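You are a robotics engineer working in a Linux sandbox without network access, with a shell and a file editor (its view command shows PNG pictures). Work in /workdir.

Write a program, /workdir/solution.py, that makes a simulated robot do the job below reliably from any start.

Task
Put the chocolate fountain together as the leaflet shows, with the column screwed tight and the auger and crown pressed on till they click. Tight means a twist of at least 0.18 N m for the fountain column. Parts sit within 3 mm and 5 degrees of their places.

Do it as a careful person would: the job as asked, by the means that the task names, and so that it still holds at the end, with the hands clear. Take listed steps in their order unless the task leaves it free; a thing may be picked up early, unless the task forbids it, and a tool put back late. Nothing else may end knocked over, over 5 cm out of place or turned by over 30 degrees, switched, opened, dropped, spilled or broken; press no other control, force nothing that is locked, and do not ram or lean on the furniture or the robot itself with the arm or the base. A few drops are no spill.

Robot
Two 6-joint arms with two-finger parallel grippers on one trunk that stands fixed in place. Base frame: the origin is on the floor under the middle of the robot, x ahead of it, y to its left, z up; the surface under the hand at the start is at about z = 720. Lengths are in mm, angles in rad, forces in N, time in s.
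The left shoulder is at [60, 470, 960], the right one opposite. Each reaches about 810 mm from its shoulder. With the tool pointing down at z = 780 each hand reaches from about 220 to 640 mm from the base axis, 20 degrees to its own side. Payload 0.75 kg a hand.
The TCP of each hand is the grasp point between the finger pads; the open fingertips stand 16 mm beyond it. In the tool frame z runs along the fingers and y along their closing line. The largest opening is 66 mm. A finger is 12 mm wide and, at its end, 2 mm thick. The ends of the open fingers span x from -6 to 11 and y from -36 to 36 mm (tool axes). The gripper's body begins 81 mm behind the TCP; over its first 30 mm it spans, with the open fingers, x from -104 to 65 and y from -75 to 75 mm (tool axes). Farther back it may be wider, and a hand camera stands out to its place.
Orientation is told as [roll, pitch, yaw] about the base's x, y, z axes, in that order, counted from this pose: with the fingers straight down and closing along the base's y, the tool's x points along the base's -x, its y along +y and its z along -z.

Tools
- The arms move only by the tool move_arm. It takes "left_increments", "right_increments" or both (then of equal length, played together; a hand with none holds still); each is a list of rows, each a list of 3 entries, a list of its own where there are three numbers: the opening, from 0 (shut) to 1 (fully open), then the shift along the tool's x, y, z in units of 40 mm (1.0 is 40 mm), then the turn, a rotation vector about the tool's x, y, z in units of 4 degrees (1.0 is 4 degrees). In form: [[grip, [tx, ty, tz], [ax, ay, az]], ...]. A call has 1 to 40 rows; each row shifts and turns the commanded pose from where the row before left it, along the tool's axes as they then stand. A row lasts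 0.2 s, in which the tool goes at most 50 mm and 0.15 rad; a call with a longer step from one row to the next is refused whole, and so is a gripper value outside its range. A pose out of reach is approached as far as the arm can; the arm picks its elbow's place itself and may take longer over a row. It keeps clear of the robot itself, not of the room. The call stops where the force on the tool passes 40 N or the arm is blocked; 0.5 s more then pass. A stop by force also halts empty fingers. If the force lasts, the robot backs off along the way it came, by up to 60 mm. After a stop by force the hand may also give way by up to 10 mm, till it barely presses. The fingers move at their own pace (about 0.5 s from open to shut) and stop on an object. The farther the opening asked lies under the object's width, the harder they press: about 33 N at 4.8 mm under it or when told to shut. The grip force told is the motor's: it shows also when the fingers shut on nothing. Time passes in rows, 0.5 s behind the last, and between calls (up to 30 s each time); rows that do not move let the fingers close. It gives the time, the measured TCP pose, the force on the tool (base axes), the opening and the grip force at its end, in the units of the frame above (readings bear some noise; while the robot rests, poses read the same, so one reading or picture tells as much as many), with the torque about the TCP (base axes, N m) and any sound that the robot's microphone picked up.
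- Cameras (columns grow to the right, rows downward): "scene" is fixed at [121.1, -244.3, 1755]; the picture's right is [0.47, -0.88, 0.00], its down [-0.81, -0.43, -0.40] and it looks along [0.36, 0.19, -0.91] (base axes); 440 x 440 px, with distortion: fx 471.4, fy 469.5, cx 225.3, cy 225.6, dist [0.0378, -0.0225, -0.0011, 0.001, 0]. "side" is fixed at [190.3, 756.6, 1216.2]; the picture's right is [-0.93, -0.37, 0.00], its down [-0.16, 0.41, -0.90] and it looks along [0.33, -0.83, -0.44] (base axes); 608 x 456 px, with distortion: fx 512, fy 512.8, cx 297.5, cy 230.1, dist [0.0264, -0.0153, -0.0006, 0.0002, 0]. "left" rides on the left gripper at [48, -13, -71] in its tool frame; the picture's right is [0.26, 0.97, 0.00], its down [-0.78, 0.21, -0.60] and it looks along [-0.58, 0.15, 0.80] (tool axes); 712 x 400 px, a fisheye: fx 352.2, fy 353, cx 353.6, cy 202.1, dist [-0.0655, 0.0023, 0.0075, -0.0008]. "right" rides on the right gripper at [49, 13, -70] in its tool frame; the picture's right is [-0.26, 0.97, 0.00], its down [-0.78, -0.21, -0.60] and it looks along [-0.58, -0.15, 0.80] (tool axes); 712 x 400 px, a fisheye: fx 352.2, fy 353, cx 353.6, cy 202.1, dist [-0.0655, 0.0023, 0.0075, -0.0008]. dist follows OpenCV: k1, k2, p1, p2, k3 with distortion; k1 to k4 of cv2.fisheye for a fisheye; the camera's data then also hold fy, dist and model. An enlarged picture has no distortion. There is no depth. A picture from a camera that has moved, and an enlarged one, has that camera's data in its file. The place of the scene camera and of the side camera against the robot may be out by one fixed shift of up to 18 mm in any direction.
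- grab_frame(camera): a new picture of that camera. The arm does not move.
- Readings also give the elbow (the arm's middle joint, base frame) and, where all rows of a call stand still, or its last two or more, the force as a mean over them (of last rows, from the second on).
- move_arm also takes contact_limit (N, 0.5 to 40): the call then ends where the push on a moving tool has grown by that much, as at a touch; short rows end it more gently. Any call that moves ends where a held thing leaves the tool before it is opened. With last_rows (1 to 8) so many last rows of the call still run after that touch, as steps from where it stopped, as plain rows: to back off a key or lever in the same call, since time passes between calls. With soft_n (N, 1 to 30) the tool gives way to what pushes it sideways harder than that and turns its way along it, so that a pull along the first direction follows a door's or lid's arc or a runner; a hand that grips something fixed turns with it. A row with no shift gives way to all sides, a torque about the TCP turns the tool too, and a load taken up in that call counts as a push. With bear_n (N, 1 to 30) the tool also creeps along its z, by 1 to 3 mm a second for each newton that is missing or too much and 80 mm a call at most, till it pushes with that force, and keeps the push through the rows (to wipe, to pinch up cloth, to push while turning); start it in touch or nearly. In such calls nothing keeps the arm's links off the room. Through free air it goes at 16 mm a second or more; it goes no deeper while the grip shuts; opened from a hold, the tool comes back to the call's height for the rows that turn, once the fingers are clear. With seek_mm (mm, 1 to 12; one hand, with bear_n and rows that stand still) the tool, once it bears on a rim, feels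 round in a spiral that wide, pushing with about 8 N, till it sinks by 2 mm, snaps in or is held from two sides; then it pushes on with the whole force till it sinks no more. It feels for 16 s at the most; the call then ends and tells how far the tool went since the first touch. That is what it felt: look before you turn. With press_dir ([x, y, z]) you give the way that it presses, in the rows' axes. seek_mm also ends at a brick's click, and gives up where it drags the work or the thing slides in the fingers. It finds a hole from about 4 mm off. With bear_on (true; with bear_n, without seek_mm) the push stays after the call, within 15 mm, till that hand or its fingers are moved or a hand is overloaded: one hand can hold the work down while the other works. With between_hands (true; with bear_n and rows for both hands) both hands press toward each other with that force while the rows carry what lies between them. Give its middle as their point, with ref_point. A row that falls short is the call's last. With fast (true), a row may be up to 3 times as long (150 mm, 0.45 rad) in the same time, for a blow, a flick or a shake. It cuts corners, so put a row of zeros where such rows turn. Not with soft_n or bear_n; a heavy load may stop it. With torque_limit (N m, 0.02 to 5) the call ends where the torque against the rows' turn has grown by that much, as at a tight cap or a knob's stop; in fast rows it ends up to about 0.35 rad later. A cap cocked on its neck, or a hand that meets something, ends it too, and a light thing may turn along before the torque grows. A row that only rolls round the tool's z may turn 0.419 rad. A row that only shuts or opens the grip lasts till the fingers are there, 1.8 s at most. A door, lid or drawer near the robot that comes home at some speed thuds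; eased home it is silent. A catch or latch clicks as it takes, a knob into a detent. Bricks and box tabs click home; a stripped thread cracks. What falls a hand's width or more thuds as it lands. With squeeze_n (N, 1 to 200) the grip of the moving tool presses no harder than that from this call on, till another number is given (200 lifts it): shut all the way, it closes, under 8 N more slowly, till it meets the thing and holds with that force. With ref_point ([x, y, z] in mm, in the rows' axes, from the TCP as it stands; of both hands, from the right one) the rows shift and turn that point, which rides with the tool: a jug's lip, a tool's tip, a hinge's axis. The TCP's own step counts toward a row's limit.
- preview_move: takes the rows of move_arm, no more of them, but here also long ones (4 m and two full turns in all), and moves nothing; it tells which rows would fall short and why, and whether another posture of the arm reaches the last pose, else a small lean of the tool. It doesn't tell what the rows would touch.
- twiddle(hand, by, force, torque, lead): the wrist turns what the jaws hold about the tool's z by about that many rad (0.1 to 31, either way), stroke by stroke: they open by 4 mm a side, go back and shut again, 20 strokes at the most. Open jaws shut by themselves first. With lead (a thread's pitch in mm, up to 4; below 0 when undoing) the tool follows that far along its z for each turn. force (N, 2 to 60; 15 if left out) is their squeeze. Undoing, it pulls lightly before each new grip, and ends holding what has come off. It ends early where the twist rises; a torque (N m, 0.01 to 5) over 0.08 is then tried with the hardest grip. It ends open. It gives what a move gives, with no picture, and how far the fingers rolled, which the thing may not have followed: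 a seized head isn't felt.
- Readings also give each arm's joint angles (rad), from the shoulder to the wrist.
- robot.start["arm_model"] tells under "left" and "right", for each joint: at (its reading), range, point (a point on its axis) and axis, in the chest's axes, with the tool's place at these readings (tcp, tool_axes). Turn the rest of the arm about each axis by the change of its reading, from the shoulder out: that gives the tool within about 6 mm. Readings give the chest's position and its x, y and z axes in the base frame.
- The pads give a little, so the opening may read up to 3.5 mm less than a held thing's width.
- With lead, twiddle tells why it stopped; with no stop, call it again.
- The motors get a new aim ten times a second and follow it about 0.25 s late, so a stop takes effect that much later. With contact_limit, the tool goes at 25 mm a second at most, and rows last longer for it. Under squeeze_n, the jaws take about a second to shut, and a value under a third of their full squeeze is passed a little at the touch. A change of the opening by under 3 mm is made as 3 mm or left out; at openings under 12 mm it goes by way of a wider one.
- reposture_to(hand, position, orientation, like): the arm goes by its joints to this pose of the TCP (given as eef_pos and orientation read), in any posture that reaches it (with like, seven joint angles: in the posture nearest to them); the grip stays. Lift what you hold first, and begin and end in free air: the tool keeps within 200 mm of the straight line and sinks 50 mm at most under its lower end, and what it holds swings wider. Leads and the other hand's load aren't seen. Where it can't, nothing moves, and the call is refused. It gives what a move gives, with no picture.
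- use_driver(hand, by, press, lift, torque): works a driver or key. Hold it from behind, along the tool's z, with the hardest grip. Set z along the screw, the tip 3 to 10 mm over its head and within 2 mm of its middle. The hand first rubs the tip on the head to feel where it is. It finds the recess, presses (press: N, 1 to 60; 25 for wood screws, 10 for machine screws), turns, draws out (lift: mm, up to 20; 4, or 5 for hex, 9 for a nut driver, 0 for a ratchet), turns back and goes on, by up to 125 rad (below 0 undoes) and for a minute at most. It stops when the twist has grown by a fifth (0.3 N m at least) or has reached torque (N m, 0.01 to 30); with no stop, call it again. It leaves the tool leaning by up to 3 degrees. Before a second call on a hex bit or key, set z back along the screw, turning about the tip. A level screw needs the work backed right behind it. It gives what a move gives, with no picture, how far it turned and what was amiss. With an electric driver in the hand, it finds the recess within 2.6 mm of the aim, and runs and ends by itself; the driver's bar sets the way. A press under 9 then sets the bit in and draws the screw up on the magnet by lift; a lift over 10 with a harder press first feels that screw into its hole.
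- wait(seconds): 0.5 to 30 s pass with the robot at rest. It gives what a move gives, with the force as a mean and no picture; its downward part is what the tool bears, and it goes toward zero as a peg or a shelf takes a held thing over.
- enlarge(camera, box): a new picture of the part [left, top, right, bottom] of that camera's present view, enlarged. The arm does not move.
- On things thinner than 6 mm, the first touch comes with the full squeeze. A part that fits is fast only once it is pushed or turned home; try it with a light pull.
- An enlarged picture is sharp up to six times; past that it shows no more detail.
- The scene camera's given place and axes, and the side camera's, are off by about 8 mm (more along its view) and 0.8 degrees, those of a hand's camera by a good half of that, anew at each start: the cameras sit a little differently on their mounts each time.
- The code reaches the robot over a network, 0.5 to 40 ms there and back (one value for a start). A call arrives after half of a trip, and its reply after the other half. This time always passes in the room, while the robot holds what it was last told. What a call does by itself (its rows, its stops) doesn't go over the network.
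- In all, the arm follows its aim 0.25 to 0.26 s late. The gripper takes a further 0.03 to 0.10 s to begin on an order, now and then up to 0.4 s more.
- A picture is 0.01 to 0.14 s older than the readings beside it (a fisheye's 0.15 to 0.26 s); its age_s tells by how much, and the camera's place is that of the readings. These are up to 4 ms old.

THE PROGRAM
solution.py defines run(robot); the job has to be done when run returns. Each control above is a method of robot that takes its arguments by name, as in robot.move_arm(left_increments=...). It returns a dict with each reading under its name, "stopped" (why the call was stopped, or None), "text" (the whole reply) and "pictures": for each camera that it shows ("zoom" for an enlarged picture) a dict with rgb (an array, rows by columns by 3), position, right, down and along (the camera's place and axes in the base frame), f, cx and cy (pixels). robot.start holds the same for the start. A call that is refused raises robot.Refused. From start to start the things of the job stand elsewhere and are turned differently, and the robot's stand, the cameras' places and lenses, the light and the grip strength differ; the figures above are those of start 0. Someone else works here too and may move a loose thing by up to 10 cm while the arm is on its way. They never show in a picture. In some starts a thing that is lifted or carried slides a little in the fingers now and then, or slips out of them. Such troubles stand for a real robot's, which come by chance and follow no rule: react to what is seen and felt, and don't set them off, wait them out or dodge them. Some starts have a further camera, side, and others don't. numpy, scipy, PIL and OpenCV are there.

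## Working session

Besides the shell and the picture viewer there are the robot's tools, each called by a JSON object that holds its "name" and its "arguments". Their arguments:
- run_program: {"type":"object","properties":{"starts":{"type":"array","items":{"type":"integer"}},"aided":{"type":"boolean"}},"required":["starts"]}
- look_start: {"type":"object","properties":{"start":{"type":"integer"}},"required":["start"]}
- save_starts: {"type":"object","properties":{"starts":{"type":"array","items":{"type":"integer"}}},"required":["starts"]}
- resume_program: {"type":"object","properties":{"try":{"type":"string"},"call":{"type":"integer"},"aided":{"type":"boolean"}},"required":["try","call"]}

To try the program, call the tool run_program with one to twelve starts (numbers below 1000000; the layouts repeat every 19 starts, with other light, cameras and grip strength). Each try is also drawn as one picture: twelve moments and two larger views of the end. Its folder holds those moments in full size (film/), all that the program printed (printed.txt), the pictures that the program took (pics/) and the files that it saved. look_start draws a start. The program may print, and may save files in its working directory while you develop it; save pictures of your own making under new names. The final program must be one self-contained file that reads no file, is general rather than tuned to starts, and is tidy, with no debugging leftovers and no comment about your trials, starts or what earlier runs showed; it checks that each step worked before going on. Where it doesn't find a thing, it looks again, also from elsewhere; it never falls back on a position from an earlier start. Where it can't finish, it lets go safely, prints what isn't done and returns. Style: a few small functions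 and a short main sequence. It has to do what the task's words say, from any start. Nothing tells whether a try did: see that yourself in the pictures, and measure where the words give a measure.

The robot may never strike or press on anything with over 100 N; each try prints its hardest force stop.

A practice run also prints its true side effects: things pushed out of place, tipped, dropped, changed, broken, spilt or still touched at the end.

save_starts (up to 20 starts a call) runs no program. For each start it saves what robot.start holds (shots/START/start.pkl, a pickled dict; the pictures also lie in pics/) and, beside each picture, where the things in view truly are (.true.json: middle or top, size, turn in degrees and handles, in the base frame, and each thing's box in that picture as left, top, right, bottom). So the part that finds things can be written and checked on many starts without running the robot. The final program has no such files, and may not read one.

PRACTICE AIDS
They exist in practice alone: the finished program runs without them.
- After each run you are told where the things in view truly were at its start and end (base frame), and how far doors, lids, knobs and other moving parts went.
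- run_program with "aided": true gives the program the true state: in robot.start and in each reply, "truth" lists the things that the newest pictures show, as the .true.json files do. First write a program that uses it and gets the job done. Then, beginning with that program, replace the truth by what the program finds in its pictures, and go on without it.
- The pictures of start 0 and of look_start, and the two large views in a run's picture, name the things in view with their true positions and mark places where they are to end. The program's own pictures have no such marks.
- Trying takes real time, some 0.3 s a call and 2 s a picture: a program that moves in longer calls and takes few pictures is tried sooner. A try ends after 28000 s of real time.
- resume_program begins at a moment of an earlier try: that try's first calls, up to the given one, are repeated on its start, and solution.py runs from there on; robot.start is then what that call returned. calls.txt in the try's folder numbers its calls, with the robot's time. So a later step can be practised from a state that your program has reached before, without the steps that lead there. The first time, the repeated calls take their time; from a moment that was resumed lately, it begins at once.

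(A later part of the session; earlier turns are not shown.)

{"name": "run_program", "arguments": {"starts": [8]}}

```text
start 8: the program crashed; ended at 37 s after 48 calls; force stops 0; side effects: none; picture: runs/004_start8/film.png
truly, at the start (base frame, mm): fountain base middle [384.0, -165.0, 765.0], turned 0.0 degrees; fountain basin middle [373.0, -386.0, 738.0], turned 145.0 degrees; large fountain tier middle [456.0, 58.0, 735.0], turned -180.0 degrees; middle fountain tier middle [585.0, -47.0, 735.0], turned -15.0 degrees; small fountain tier middle [638.0, 123.0, 735.0], turned -53.0 degrees; fountain auger middle [616.0, -439.0, 790.0], turned 91.0 degrees; fountain column middle [619.0, -196.0, 742.0], turned -168.0 degrees; fountain crown middle [450.0, 190.0, 732.0], turned 40.0 degrees
truly, at the end (base frame, mm): fountain base middle [384.0, -165.0, 765.0], turned 0.0 degrees; fountain basin middle [373.0, -386.0, 738.0], turned 145.0 degrees; large fountain tier middle [456.0, 58.0, 735.0], turned -180.0 degrees; middle fountain tier middle [585.0, -47.0, 735.0], turned -15.0 degrees; small fountain tier middle [638.0, 123.0, 735.0], turned -53.0 degrees; fountain auger middle [616.0, -439.0, 790.0], turned 91.0 degrees; fountain column middle [619.0, -196.0, 742.0], turned -168.0 degrees; fountain crown middle [450.0, 190.0, 732.0], turned 40.0 degrees
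19.8, 928.8] [-0.019, 0.028, 0.0] [13.4, 8.4, 0.1] 66.1 None [] 28.1
ry 30.5 [427.2, -218.8, 928.8] [-0.014, 0.04, 0.002] [5.1, 4.2, -3.0] 66.1 None [] 28.7
ry 31.2 [425.4, -219.1, 931.6] [-0.017, 0.052, 0.003] [-7.6, -3.6, -3.7] 66.1 None [] 29.2
ry 32.0 [425.6, -219.5, 936.0] [-0.012, 0.062, 0.005] [-10.5, -7.0, -3.1] 66.1 None [] 30.1
ry 32.7 [426.0, -219.4, 936.7] [-0.012, 0.078, 0.007] [-11.1, -7.6, -2.4] 66.1 None [] 30.6
ry 33.5 [425.5, -219.3, 936.5] [-0.011, 0.096, 0.005] [-11.9, -6.9, -2.0] 66.1 None [] 31.1
ry 34.2 [426.3, -219.8, 935.9] [-0.013, 0.115, 0.005] [-11.5, -7.3, -2.7] 66.1 None [] 31.7
{'stopped': None, 'text': 'right hand would fall short: row 1 (row 1: the arm is stretched; short by 265.0 mm and 0.0 rad; no clear posture reaches the last pose from here)', 'right hand would fall short': 'row 1 (row 1: the arm is stretched; short by 265.0 mm and 0.0 rad; no clear posture reaches the last pose from here)', 'pictures': {}}
every row is in reach
rep 35.9 [302.9, -499.2, 1046.2] [0.003, 0.011, -0.002] [8.6, -0.6, 3.5] 66.1 None [] 33.1
t: 35.9
left_eef_pos: [340.2, 91.1, 994.6]
left_orientation: [0.012, 0.011, -0.002]
left_ft_force: [2.8, -2.8, 1.9]
left_moment: [0.2, 0.12, -0.01]
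left_opening: 66.1
left_grip_force: 0.0
left_joint angles: [0.934, 0.414, 0.0, 1.213, 0.002, 1.532, 0.93]
left_elbow: [163.7, 329.1, 1211.1]
right_eef_pos: [302.9, -499.2, 1046.2]
right_orientation: [0.003, 0.011, -0.002]
right_ft_force: [8.6, -0.6, 3.5]
right_moment: [0.05, -0.21, -0.04]
right_opening: 66.1
right_grip_force: 0.1
right_joint angles: [-0.12, -0.368, 0.0, 1.991, 0.002, 1.532, -0.12]
right_elbow: [8.0, -464.0, 1261.0]
chest position: [-0.1, -0.1, 960.0]
chest axes: [[1.0, -0.0001, 0.0], [0.0001, 1.0, 0.0], [0.0, 0.0, 1.0]]
zero 36.6 [302.4, -499.1, 1046.0] [0.003, 0.012, 0.0] [8.3, -0.8, 2.0] 66.1 None [] 33.7
Traceback (most recent call last):
  File "solution.py", line 31, in run
    r=robot.grab_frame(camera='scene'); show(r,h,'grab')
                                        ~~~~^^^^^^^^^^^^
  File "solution.py", line 3, in show
    print(tag, round(r['t'],2), r[h+'_eef_pos'], r[h+'_orientation'], r[h+'_ft_force'], r[h+'_opening'], r['stopped'], list(r['pictures']), round(time.time()-T0,1))
                     ~^^^^^
KeyError: 't'
```

```bash
cd /workdir; cat runs/004_start8/printed.txt | cut -c1-220 | head -75; ls runs/004_start8/pics
```

```text
start 0.0 [355.3, -218.8, 1048.9] [-0.01, 0.012, 0.003] [-0.4, -0.1, -0.1] 66.1 None ['scene', 'right', 'left', 'side'] 0.0
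zero 0.8 [354.8, -218.4, 1048.9] [-0.009, 0.014, 0.004] [1.4, 2.1, 0.8] 66.1 None [] 0.6
t: 0.8
left_eef_pos: [340.3, 91.1, 994.6]
left_orientation: [0.012, 0.011, -0.002]
left_ft_force: [3.3, -3.7, 2.9]
left_mean force: [2.65, -2.89, 1.82]
left_moment: [0.21, 0.13, -0.01]
left_opening: 66.1
left_grip_force: 0.1
left_joint angles: [0.934, 0.414, 0.0, 1.213, 0.002, 1.532, 0.93]
left_elbow: [163.7, 329.1, 1211.1]
right_eef_pos: [354.8, -218.4, 1048.9]
right_orientation: [-0.009, 0.014, 0.004]
right_ft_force: [1.4, 2.1, 0.8]
right_mean force: [0.88, 1.05, 1.32]
right_moment: [-0.17, 0.05, -0.04]
right_opening: 66.1
right_grip_force: 0.0
right_joint angles: [0.705, 0.106, 0.0, 1.477, 0.003, 1.576, 0.702]
right_elbow: [129.2, -411.0, 1252.1]
right joints allow a turn about the tool's z of: [2.269, -3.665]
chest position: [-0.1, -0.1, 960.0]
chest axes: [[1.0, 0.0, 0.0], [0.0, 1.0, 0.0], [0.0, 0.0, 1.0]]
dict_keys(['stopped', 'text', 't', 'left_eef_pos', 'left_orientation', 'left_ft_force', 'left_mean force', 'left_moment', 'left_opening', 'left_grip_force', 'left_joint angles', 'left_elbow', 'right_eef_pos', 'right_orie
zero 1.5 [354.8, -218.4, 1048.9] [-0.009, 0.014, 0.004] [1.6, 2.0, 0.8] 66.1 None [] 1.2
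x+80 2.5 [432.7, -219.3, 1048.1] [-0.007, 0.016, 0.0] [-11.9, -7.9, -6.3] 66.1 None [] 2.1
zero 3.3 [433.7, -219.3, 1048.1] [-0.009, 0.014, 0.0] [-11.5, -8.0, -7.4] 66.1 None [] 2.8
zero 4.0 [433.7, -219.3, 1048.1] [-0.009, 0.014, 0.0] [-12.2, -8.3, -7.6] 66.1 None [] 3.4
z-120 5.1 [433.4, -219.4, 933.8] [-0.004, 0.007, 0.0] [1.9, 2.0, 4.5] 66.1 None [] 4.5
wait 7.7 [433.5, -219.2, 932.7] [-0.003, 0.006, 0.0] [2.0, 0.9, 4.6] 66.1 None [] 6.5
z+1 8.4 [433.3, -219.4, 932.2] [-0.004, 0.008, 0.0] [-2.9, -2.0, 2.3] 66.1 None [] 7.1
z+1 9.1 [432.8, -219.7, 931.8] [-0.007, 0.01, 0.0] [-7.0, -5.3, -0.6] 66.1 None [] 7.7
z+1 9.9 [431.9, -220.2, 931.1] [-0.01, 0.016, 0.0] [-10.5, -6.4, -2.7] 66.1 None [] 8.3
z+1 10.6 [432.4, -220.0, 932.1] [-0.01, 0.014, 0.0] [-10.2, -7.6, -2.2] 66.1 None [] 8.8
z+1 11.3 [432.2, -220.1, 932.2] [-0.01, 0.016, 0.0] [-7.3, -4.5, -2.7] 66.1 None [] 9.6
z+1 12.1 [431.9, -220.3, 932.5] [-0.012, 0.017, 0.0] [-9.5, -6.5, -2.9] 66.1 None [] 10.1
z+1 12.8 [432.2, -220.1, 933.0] [-0.01, 0.017, 0.0] [-9.6, -5.9, -2.5] 66.1 None [] 10.7
z+1 13.5 [432.3, -219.7, 934.8] [-0.01, 0.016, 0.0] [-9.4, -7.0, -2.5] 66.1 None [] 11.2
y+1 14.3 [433.4, -219.2, 935.7] [-0.009, 0.014, 0.0] [-11.5, -6.9, -2.9] 66.1 None [] 12.2
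y+1 15.0 [433.9, -218.9, 935.7] [-0.009, 0.014, 0.0] [-12.0, -7.7, -1.8] 66.1 None [] 12.9
y+1 15.7 [433.5, -218.6, 936.0] [-0.01, 0.016, 0.002] [-9.5, -6.3, -2.7] 66.1 None [] 13.5
y+1 16.5 [432.9, -217.4, 935.9] [-0.01, 0.014, 0.002] [-10.4, -6.7, -1.4] 66.1 None [] 14.7
y+1 17.2 [432.7, -215.9, 936.0] [-0.009, 0.014, 0.002] [-10.8, -7.0, -2.8] 66.1 None [] 15.6
y+1 17.9 [432.7, -214.9, 936.8] [-0.009, 0.014, 0.0] [-12.1, -8.2, -2.5] 66.1 None [] 16.6
y+1 18.7 [432.6, -214.7, 936.8] [-0.009, 0.014, 0.0] [-10.7, -7.1, -3.3] 66.1 None [] 17.5
y+1 19.4 [432.6, -213.5, 936.9] [-0.009, 0.014, 0.0] [-10.4, -7.8, -2.2] 66.1 None [] 18.5
y-1 20.1 [432.6, -213.5, 936.7] [-0.01, 0.014, 0.0] [-4.5, -4.5, -0.1] 66.1 None [] 19.4
y-1 20.9 [432.6, -213.5, 936.6] [-0.01, 0.014, 0.0] [-5.4, -3.6, 0.1] 66.1 None [] 20.4
y-1 21.6 [432.6, -213.5, 936.6] [-0.01, 0.014, 0.0] [-1.3, -0.3, 1.9] 66.1 None [] 21.1
y-1 22.3 [432.8, -213.4, 936.6] [-0.009, 0.014, 0.0] [2.5, 1.9, 2.6] 66.1 None [] 22.1
y-1 23.1 [433.3, -214.0, 936.7] [-0.009, 0.012, 0.0] [4.5, 3.5, 3.5] 66.1 None [] 23.0
y-1 23.8 [433.9, -214.5, 936.5] [-0.009, 0.012, 0.0] [2.6, 2.1, 3.4] 66.1 None [] 23.5
y-1 24.5 [434.5, -215.8, 936.1] [-0.009, 0.014, 0.002] [4.6, 5.4, 3.6] 66.1 None [] 24.1
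y-1 25.3 [434.8, -216.3, 936.1] [-0.009, 0.014, 0.002] [1.2, 1.4, -0.1] 66.1 None [] 24.6
x-1 26.0 [434.0, -216.8, 935.0] [-0.01, 0.018, 0.002] [7.4, 5.9, 2.8] 66.1 None [] 25.2
x-1 26.8 [432.7, -217.8, 933.1] [-0.014, 0.019, 0.002] [8.8, 6.7, 1.2] 66.1 None [] 25.9
x-1 27.5 [432.3, -218.2, 932.2] [-0.014, 0.021, 0.002] [10.1, 6.1, 2.7] 66.1 None [] 26.4
x-1 28.2 [431.7, -218.4, 930.9] [-0.016, 0.023, 0.002] [10.6, 7.4, 1.5] 66.1 None [] 27.0
x-1 28.9 [431.1, -219.0, 929.8] [-0.017, 0.025, 0.002] [12.9, 8.1, -0.3] 66.1 None [] 27.5
x-1 29.7 [429.5, -219.8, 928.8] [-0.019, 0.028, 0.0] [13.4, 8.4, 0.1] 66.1 None [] 28.1
ry 30.5 [427.2, -218.8, 928.8] [-0.014, 0.04, 0.002] [5.1, 4.2, -3.0] 66.1 None [] 28.7
ry 31.2 [425.4, -219.1, 931.6] [-0.017, 0.052, 0.003] [-7.6, -3.6, -3.7] 66.1 None [] 29.2
ry 32.0 [425.6, -219.5, 936.0] [-0.012, 0.062, 0.005] [-10.5, -7.0, -3.1] 66.1 None [] 30.1
ry 32.7 [426.0, -219.4, 936.7] [-0.012, 0.078, 0.007] [-11.1, -7.6, -2.4] 66.1 None [] 30.6
ry 33.5 [425.5, -219.3, 936.5] [-0.011, 0.096, 0.005] [-11.9, -6.9, -2.0] 66.1 None [] 31.1
ry 34.2 [426.3, -219.8, 935.9] [-0.013, 0.115, 0.005] [-11.5, -7.3, -2.7] 66.1 None [] 31.7
{'stopped': None, 'text': 'right hand would fall short: row 1 (row 1: the arm is stretched; short by 265.0 mm and 0.0 rad; no clear posture reaches the last pose from here)', 'right hand would fall short': 'row 1 (row 1:
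every row is in reach
rep 35.9 [302.9, -499.2, 1046.2] [0.003, 0.011, -0.002] [8.6, -0.6, 3.5] 66.1 None [] 33.1
t: 35.9
left_eef_pos: [340.2, 91.1, 994.6]
left_orientation: [0.012, 0.011, -0.002]
left_ft_force: [2.8, -2.8, 1.9]
left_moment: [0.2, 0.12, -0.01]
000_left.json
000_left.png
000_right.json
000_right.png
000_scene.json
000_scene.png
000_side.json
000_side.png
055_scene.json
055_scene.png
```

```bash
cd /workdir
mkdir -p src; cat > mk <<'EOF'
#!/bin/bash
cd /workdir; : > solution.py; for f in "$@"; do cat src/$f.py >> solution.py; printf '\n\n' >> solution.py; done; python3 -m py_compile solution.py
EOF
chmod +x mk
cat > src/kin0.py <<'EOF'
import numpy as np, cv2, pickle, time
from scipy.spatial.transform import Rotation as Rot
DOWN=np.diag([-1.,1.,-1.])
UPPER,FORE,HAND,BEND=305.94,300.,199.7,0.1974
SIDE={'right':1,'left':-1}
def rot(v): return Rot.from_rotvec(v).as_matrix()
def rotvec(R): return Rot.from_matrix(R).as_rotvec()
def Rz(a): return rot([0,0,a])
def Ry(a): return rot([0,a,0])
def pose(R,p):
    T=np.eye(4); T[:3,:3]=R; T[:3,3]=p; return T
inv=np.linalg.inv
def shoulder(h): return np.array([60.,-470.*SIDE[h],960.])
def fk(h,q):
    R=Rz(q[0])@Ry(q[1]+q[2])@Rz(q[3])@Ry(q[4])@Rz(q[5])
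    w=shoulder(h)+Rz(q[0])@(UPPER*Ry(q[1]+BEND)[:,2]+FORE*Ry(q[1]+q[2])[:,2])
    return pose(R,w+HAND*R[:,2])
def ik(h,T):
    w=T[:3,3]-HAND*T[:3,2]-shoulder(h)
    d=np.linalg.norm(w)
    if d>UPPER+FORE: return None
    q0=np.arctan2(w[1],w[0])
    e=np.arccos((d*d-UPPER**2-FORE**2)/(2*UPPER*FORE))
    a=np.arctan2(np.hypot(w[0],w[1]),w[2])-np.arctan2(FORE*np.sin(e),UPPER+FORE*np.cos(e))
    M=(Rz(q0)@Ry(a+e)).T@T[:3,:3]
    return np.array([q0,a-BEND,e+BEND,np.arctan2(M[1,2],M[0,2]),np.arccos(np.clip(M[2,2],-1,1)),np.arctan2(M[2,1],-M[2,0])])
def read_pose(r,h): return pose(Rot.from_euler('xyz',r[h+'_orientation']).as_matrix()@DOWN,r[h+'_eef_pos'])
def read_q(r,h):
    q=np.array(r[h+'_joint angles']); s=SIDE[h]
    return q[[0,1,3,4,5,6]]*[s,1,1,s,1,s]
def row(g,A,B):
    D=inv(A)@B
    return [float(g),(D[:3,3]/40).tolist(),(rotvec(D[:3,:3])/np.radians(4)).tolist()]
def rpy(T): return Rot.from_matrix(T[:3,:3]@DOWN).as_euler('xyz').tolist()
def aim(h,p,tilt=0,turn=0,az=None):
    "tool at p, leaning outward by tilt"
    d=np.array(p)-shoulder(h)
    if az is None: az=np.arctan2(d[1],d[0])
    return pose(Rz(az)@Ry(np.pi-tilt)@Rz(turn),p)
def line(A,B,step=30,ang=0.12):
    v=rotvec(A[:3,:3].T@B[:3,:3]); d=B[:3,3]-A[:3,3]
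    n=max(1,int(np.ceil(max(np.linalg.norm(d)/step,np.linalg.norm(v)/ang))))
    return [pose(A[:3,:3]@rot(v*k/n),A[:3,3]+d*k/n) for k in range(1,n+1)]
class A0:
    def __init__(s,robot,h):
        s.robot=robot; s.h=h; s.r=robot.start; s.C=read_pose(s.r,h); s.g=1; s.log=[]
    def jump(s,T):
        s.r=s.robot.reposture_to(hand=s.h,position=T[:3,3].tolist(),orientation=rpy(T)); s.C=T; s.rec('jump')
    def rec(s,tag): s.log.append((tag,s.C.copy(),{k:v for k,v in s.r.items() if k not in('pictures',)}))
    def play(s,P,tag='',**kw):
        for i in range(0,len(P),40):
            rows=[]
            for T in P[i:i+40]: rows.append(row(s.g,s.C,T)); s.C=T
            s.r=s.robot.move_arm(**{s.h+'_increments':rows},**kw)
            if s.r['stopped']: print('stopped',s.r['stopped']); break
        s.rec(tag)
    def go(s,T,tag='',step=30,**kw): s.play(line(s.C,T,step),tag,**kw)
    @property
    def T(s): return read_pose(s.r,s.h)
np.set_printoptions(precision=2,suppress=True,linewidth=200)
EOF
cat > src/e1.py <<'EOF'
def run(robot):
    t0=time.time()
    R=A0(robot,'right'); L=A0(robot,'left')
    rng=np.random.default_rng(0)
    L.jump(aim('left',[250,560,1080])); R.jump(aim('right',[250,-560,1080]))
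    robot.grab_frame(camera='scene')
    pics=[]
    def shot(A,box=None):
        r=robot.grab_frame(camera=A.h) if box is None else robot.enlarge(camera=A.h,box=box)
        p=list(r['pictures'].values())[0]
        pics.append((A.h,A.log[-1],p)); return r
    for p,tilt in (([400,-300,900],0),([600,-150,880],0.7)):
        T=aim('right',p,tilt); R.jump(T); q0=ik('right',T)
        R.r=robot.wait(seconds=1); R.rec('wait')
        d=np.zeros(6)
        for i in range(36):
            d=np.clip(d+rng.normal(size=6)*[.004,.005,.007,.012,.012,.012],-.04,.04)
            R.play([fk('right',q0+d)],'rnd')
        print(time.time()-t0,R.r['t'])
    for p,tilt,turn in (([400,-300,900],0,0),([400,-300,900],0,1),([400,-300,900],0,-1),([400,-300,900],0,0),([330,-160,900],0,0),([500,-250,880],0,0),([500,-150,880],0.5,0),([560,-100,860],0.8,0),([450,-400,860],0.8,0),([300,-380,1000],0,0),([400,-100,1050],0.3,0),([420,-250,900],-0.4,0)):
        R.go(aim('right',p,tilt,turn),'view'); R.play([R.C],'view'); shot(R)
    R.go(aim('right',[400,-300,900]),'view')
    for b in ([200,50,500,350],[0,0,712,400],[500,0,700,112],[180,0,540,202]):
        r=shot(R,b); print(r['text'],{k:(v.shape if k=='rgb' else v) for k,v in r['pictures']['zoom'].items()})
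    print(time.time()-t0,R.r['t'])
    R.jump(aim('right',[250,-560,1080]))
    L.jump(aim('left',[400,150,950]))
    for p,tilt,turn in (([400,150,900],0,0),([400,150,900],0,1),([400,150,900],0,-1),([450,100,860],0,0),([560,100,860],0.6,0),([480,0,880],0.8,0),([380,50,1050],0.3,0)):
        L.go(aim('left',p,tilt,turn),'view'); L.play([L.C],'view'); shot(L)
    pickle.dump((R.log,L.log,pics),open('log.pkl','wb'))
    print(time.time()-t0,L.r['t'])
EOF
./mk kin0 e1; python3 -c "
exec(open('src/kin0.py').read())
for i in (0,1,2):
  s=pickle.load(open(f'shots/{i}/start.pkl','rb'))
  for h in SIDE: print(fk(h,read_q(s,h))[:3,3]-s[h+'_eef_pos'], (ik(h,read_pose(s,h))-read_q(s,h))*1000)
"
```

```text
[ 0.32  0.3  -0.02] [ 0.36 -1.81  2.49 -1.19 -1.13  2.38]
[ 0.1  -0.36  0.07] [-0.5  -1.91  2.93  1.8  -1.89  0.71]
[0.49 0.12 0.17] [ 0.3  -1.69  2.36 -0.49 -0.82  0.55]
[-0.33 -0.71  0.02] [ 1.27 -0.47  0.96 -0.27  1.34 -0.67]
[ 0.14  0.05 -0.33] [ 0.35 -1.21  0.65 -0.53 -0.27  1.11]
[ 0.66 -0.04 -0.34] [-1.53 -2.77  2.98  0.91 -1.78 -2.23]
```

{"name": "run_program", "arguments": {"starts": [8,10], "aided": true}}

```text
start 8: the program ran to its end; ended at 125 s after 143 calls; force stops 0; side effects: none; picture: runs/005_start8/film.png
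truly, at the start (base frame, mm): fountain base middle [384.0, -165.0, 765.0], turned 0.0 degrees; fountain basin middle [373.0, -386.0, 738.0], turned 145.0 degrees; large fountain tier middle [456.0, 58.0, 735.0], turned -180.0 degrees; middle fountain tier middle [585.0, -47.0, 735.0], turned -15.0 degrees; small fountain tier middle [638.0, 123.0, 735.0], turned -53.0 degrees; fountain auger middle [616.0, -439.0, 790.0], turned 91.0 degrees; fountain column middle [619.0, -196.0, 742.0], turned -168.0 degrees; fountain crown middle [450.0, 190.0, 732.0], turned 40.0 degrees
truly, at the end (base frame, mm): fountain base middle [384.0, -165.0, 765.0], turned 0.0 degrees; fountain basin middle [350.0, -439.0, 738.0], turned 139.0 degrees; large fountain tier middle [456.0, 58.0, 735.0], turned -180.0 degrees; middle fountain tier middle [585.0, -47.0, 735.0], turned -15.0 degrees; small fountain tier middle [638.0, 123.0, 735.0], turned -53.0 degrees; fountain auger middle [616.0, -439.0, 790.0], turned 91.0 degrees; fountain column middle [619.0, -196.0, 742.0], turned -168.0 degrees; fountain crown middle [450.0, 190.0, 732.0], turned 40.0 degrees
32.530524015426636 34.2
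60.70655679702759 64.3
2.01 times; it has an f, cx and cy of its own {'position': array([ 265.2, -517.2,  799.6]), 'right': array([0.32, 0.94, 0.15]), 'down': array([ 0.63, -0.33,  0.7 ]), 'along': array([ 0.71, -0.13, -0.69]), 'f': 707.6, 'cx': 366.0, 'cy': 361.7, 'age_s': 0.202, 'rgb': (712, 712, 3)}
0.47 times; it has an f, cx and cy of its own {'position': array([ 265.1, -516.9,  799.5]), 'right': array([0.33, 0.93, 0.15]), 'down': array([ 0.63, -0.33,  0.7 ]), 'along': array([ 0.71, -0.13, -0.69]), 'f': 166.0, 'cx': 355.9, 'cy': 355.9, 'age_s': 0.185, 'rgb': (712, 712, 3)}
1.09 times; it has an f, cx and cy of its own {'position': array([ 265.1, -516.9,  799.5]), 'right': array([0.33, 0.93, 0.15]), 'down': array([ 0.63, -0.34,  0.7 ]), 'along': array([ 0.71, -0.14, -0.69]), 'f': 382.5, 'cx': -108.3, 'cy': 820.0, 'age_s': 0.192, 'rgb': (712, 712, 3)}
1.48 times; it has an f, cx and cy of its own {'position': array([ 265. , -516.8,  799.4]), 'right': array([0.33, 0.93, 0.15]), 'down': array([ 0.62, -0.34,  0.7 ]), 'along': array([ 0.71, -0.14, -0.69]), 'f': 520.3, 'cx': 339.3, 'cy': 557.5, 'age_s': 0.198, 'rgb': (712, 712, 3)}
110.93754267692566 99.5
150.361496925354 125.4

start 10: the program ran to its end; ended at 126 s after 143 calls; force stops 0; side effects: none; picture: runs/005_start10/film.png
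truly, at the start (base frame, mm): fountain base middle [480.0, -189.0, 765.0], turned -67.0 degrees; fountain basin middle [509.0, -433.0, 738.0], turned 80.0 degrees; large fountain tier middle [386.0, 25.0, 735.0], turned 73.0 degrees; middle fountain tier middle [596.0, 51.0, 735.0], turned 167.0 degrees; small fountain tier middle [608.0, 236.0, 735.0], turned -140.0 degrees; fountain auger middle [685.0, -384.0, 790.0], turned 106.0 degrees; fountain column middle [738.0, -242.0, 742.0], turned 49.0 degrees; fountain crown middle [470.0, 183.0, 732.0], turned -134.0 degrees
truly, at the end (base frame, mm): fountain base middle [480.0, -189.0, 765.0], turned -67.0 degrees; fountain basin middle [509.0, -433.0, 738.0], turned 80.0 degrees; large fountain tier middle [386.0, 25.0, 735.0], turned 73.0 degrees; middle fountain tier middle [596.0, 51.0, 735.0], turned 167.0 degrees; small fountain tier middle [608.0, 236.0, 735.0], turned -140.0 degrees; fountain auger middle [685.0, -384.0, 790.0], turned 106.0 degrees; fountain column middle [738.0, -242.0, 742.0], turned 49.0 degrees; fountain crown middle [470.0, 183.0, 732.0], turned -134.0 degrees
32.932066440582275 34.8
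60.96258807182312 64.8
2.01 times; it has an f, cx and cy of its own {'position': array([ 264.7, -518.6,  795.1]), 'right': array([0.32, 0.93, 0.15]), 'down': array([ 0.64, -0.33,  0.7 ]), 'along': array([ 0.7 , -0.13, -0.7 ]), 'f': 707.6, 'cx': 366.0, 'cy': 361.7, 'age_s': 0.221, 'rgb': (712, 712, 3)}
0.47 times; it has an f, cx and cy of its own {'position': array([ 264.6, -518.5,  795.1]), 'right': array([0.32, 0.93, 0.15]), 'down': array([ 0.63, -0.33,  0.7 ]), 'along': array([ 0.7 , -0.13, -0.7 ]), 'f': 166.0, 'cx': 355.9, 'cy': 355.9, 'age_s': 0.204, 'rgb': (712, 712, 3)}
1.09 times; it has an f, cx and cy of its own {'position': array([ 264.5, -518.4,  795.1]), 'right': array([0.32, 0.93, 0.15]), 'down': array([ 0.63, -0.33,  0.7 ]), 'along': array([ 0.7 , -0.13, -0.7 ]), 'f': 382.5, 'cx': -108.3, 'cy': 820.0, 'age_s': 0.211, 'rgb': (712, 712, 3)}
1.48 times; it has an f, cx and cy of its own {'position': array([ 264.6, -518.4,  794.8]), 'right': array([0.33, 0.93, 0.15]), 'down': array([ 0.63, -0.33,  0.7 ]), 'along': array([ 0.7 , -0.13, -0.7 ]), 'f': 520.3, 'cx': 339.3, 'cy': 557.5, 'age_s': 0.228, 'rgb': (712, 712, 3)}
109.79537725448608 100.4
146.28149795532227 126.2
```

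```bash
ls /workdir/runs/*
```

```text
/workdir/runs/002_start1:
pics

/workdir/runs/003_start8:
calls.txt
film
film.png
pics
printed.txt
solution.py

/workdir/runs/004_start8:
calls.txt
film
film.png
pics
printed.txt
solution.py

/workdir/runs/005_start10:
calls.txt
film
film.png
log.pkl
pics
printed.txt
solution.py

/workdir/runs/005_start8:
calls.txt
film
film.png
log.pkl
pics
printed.txt
solution.py
```

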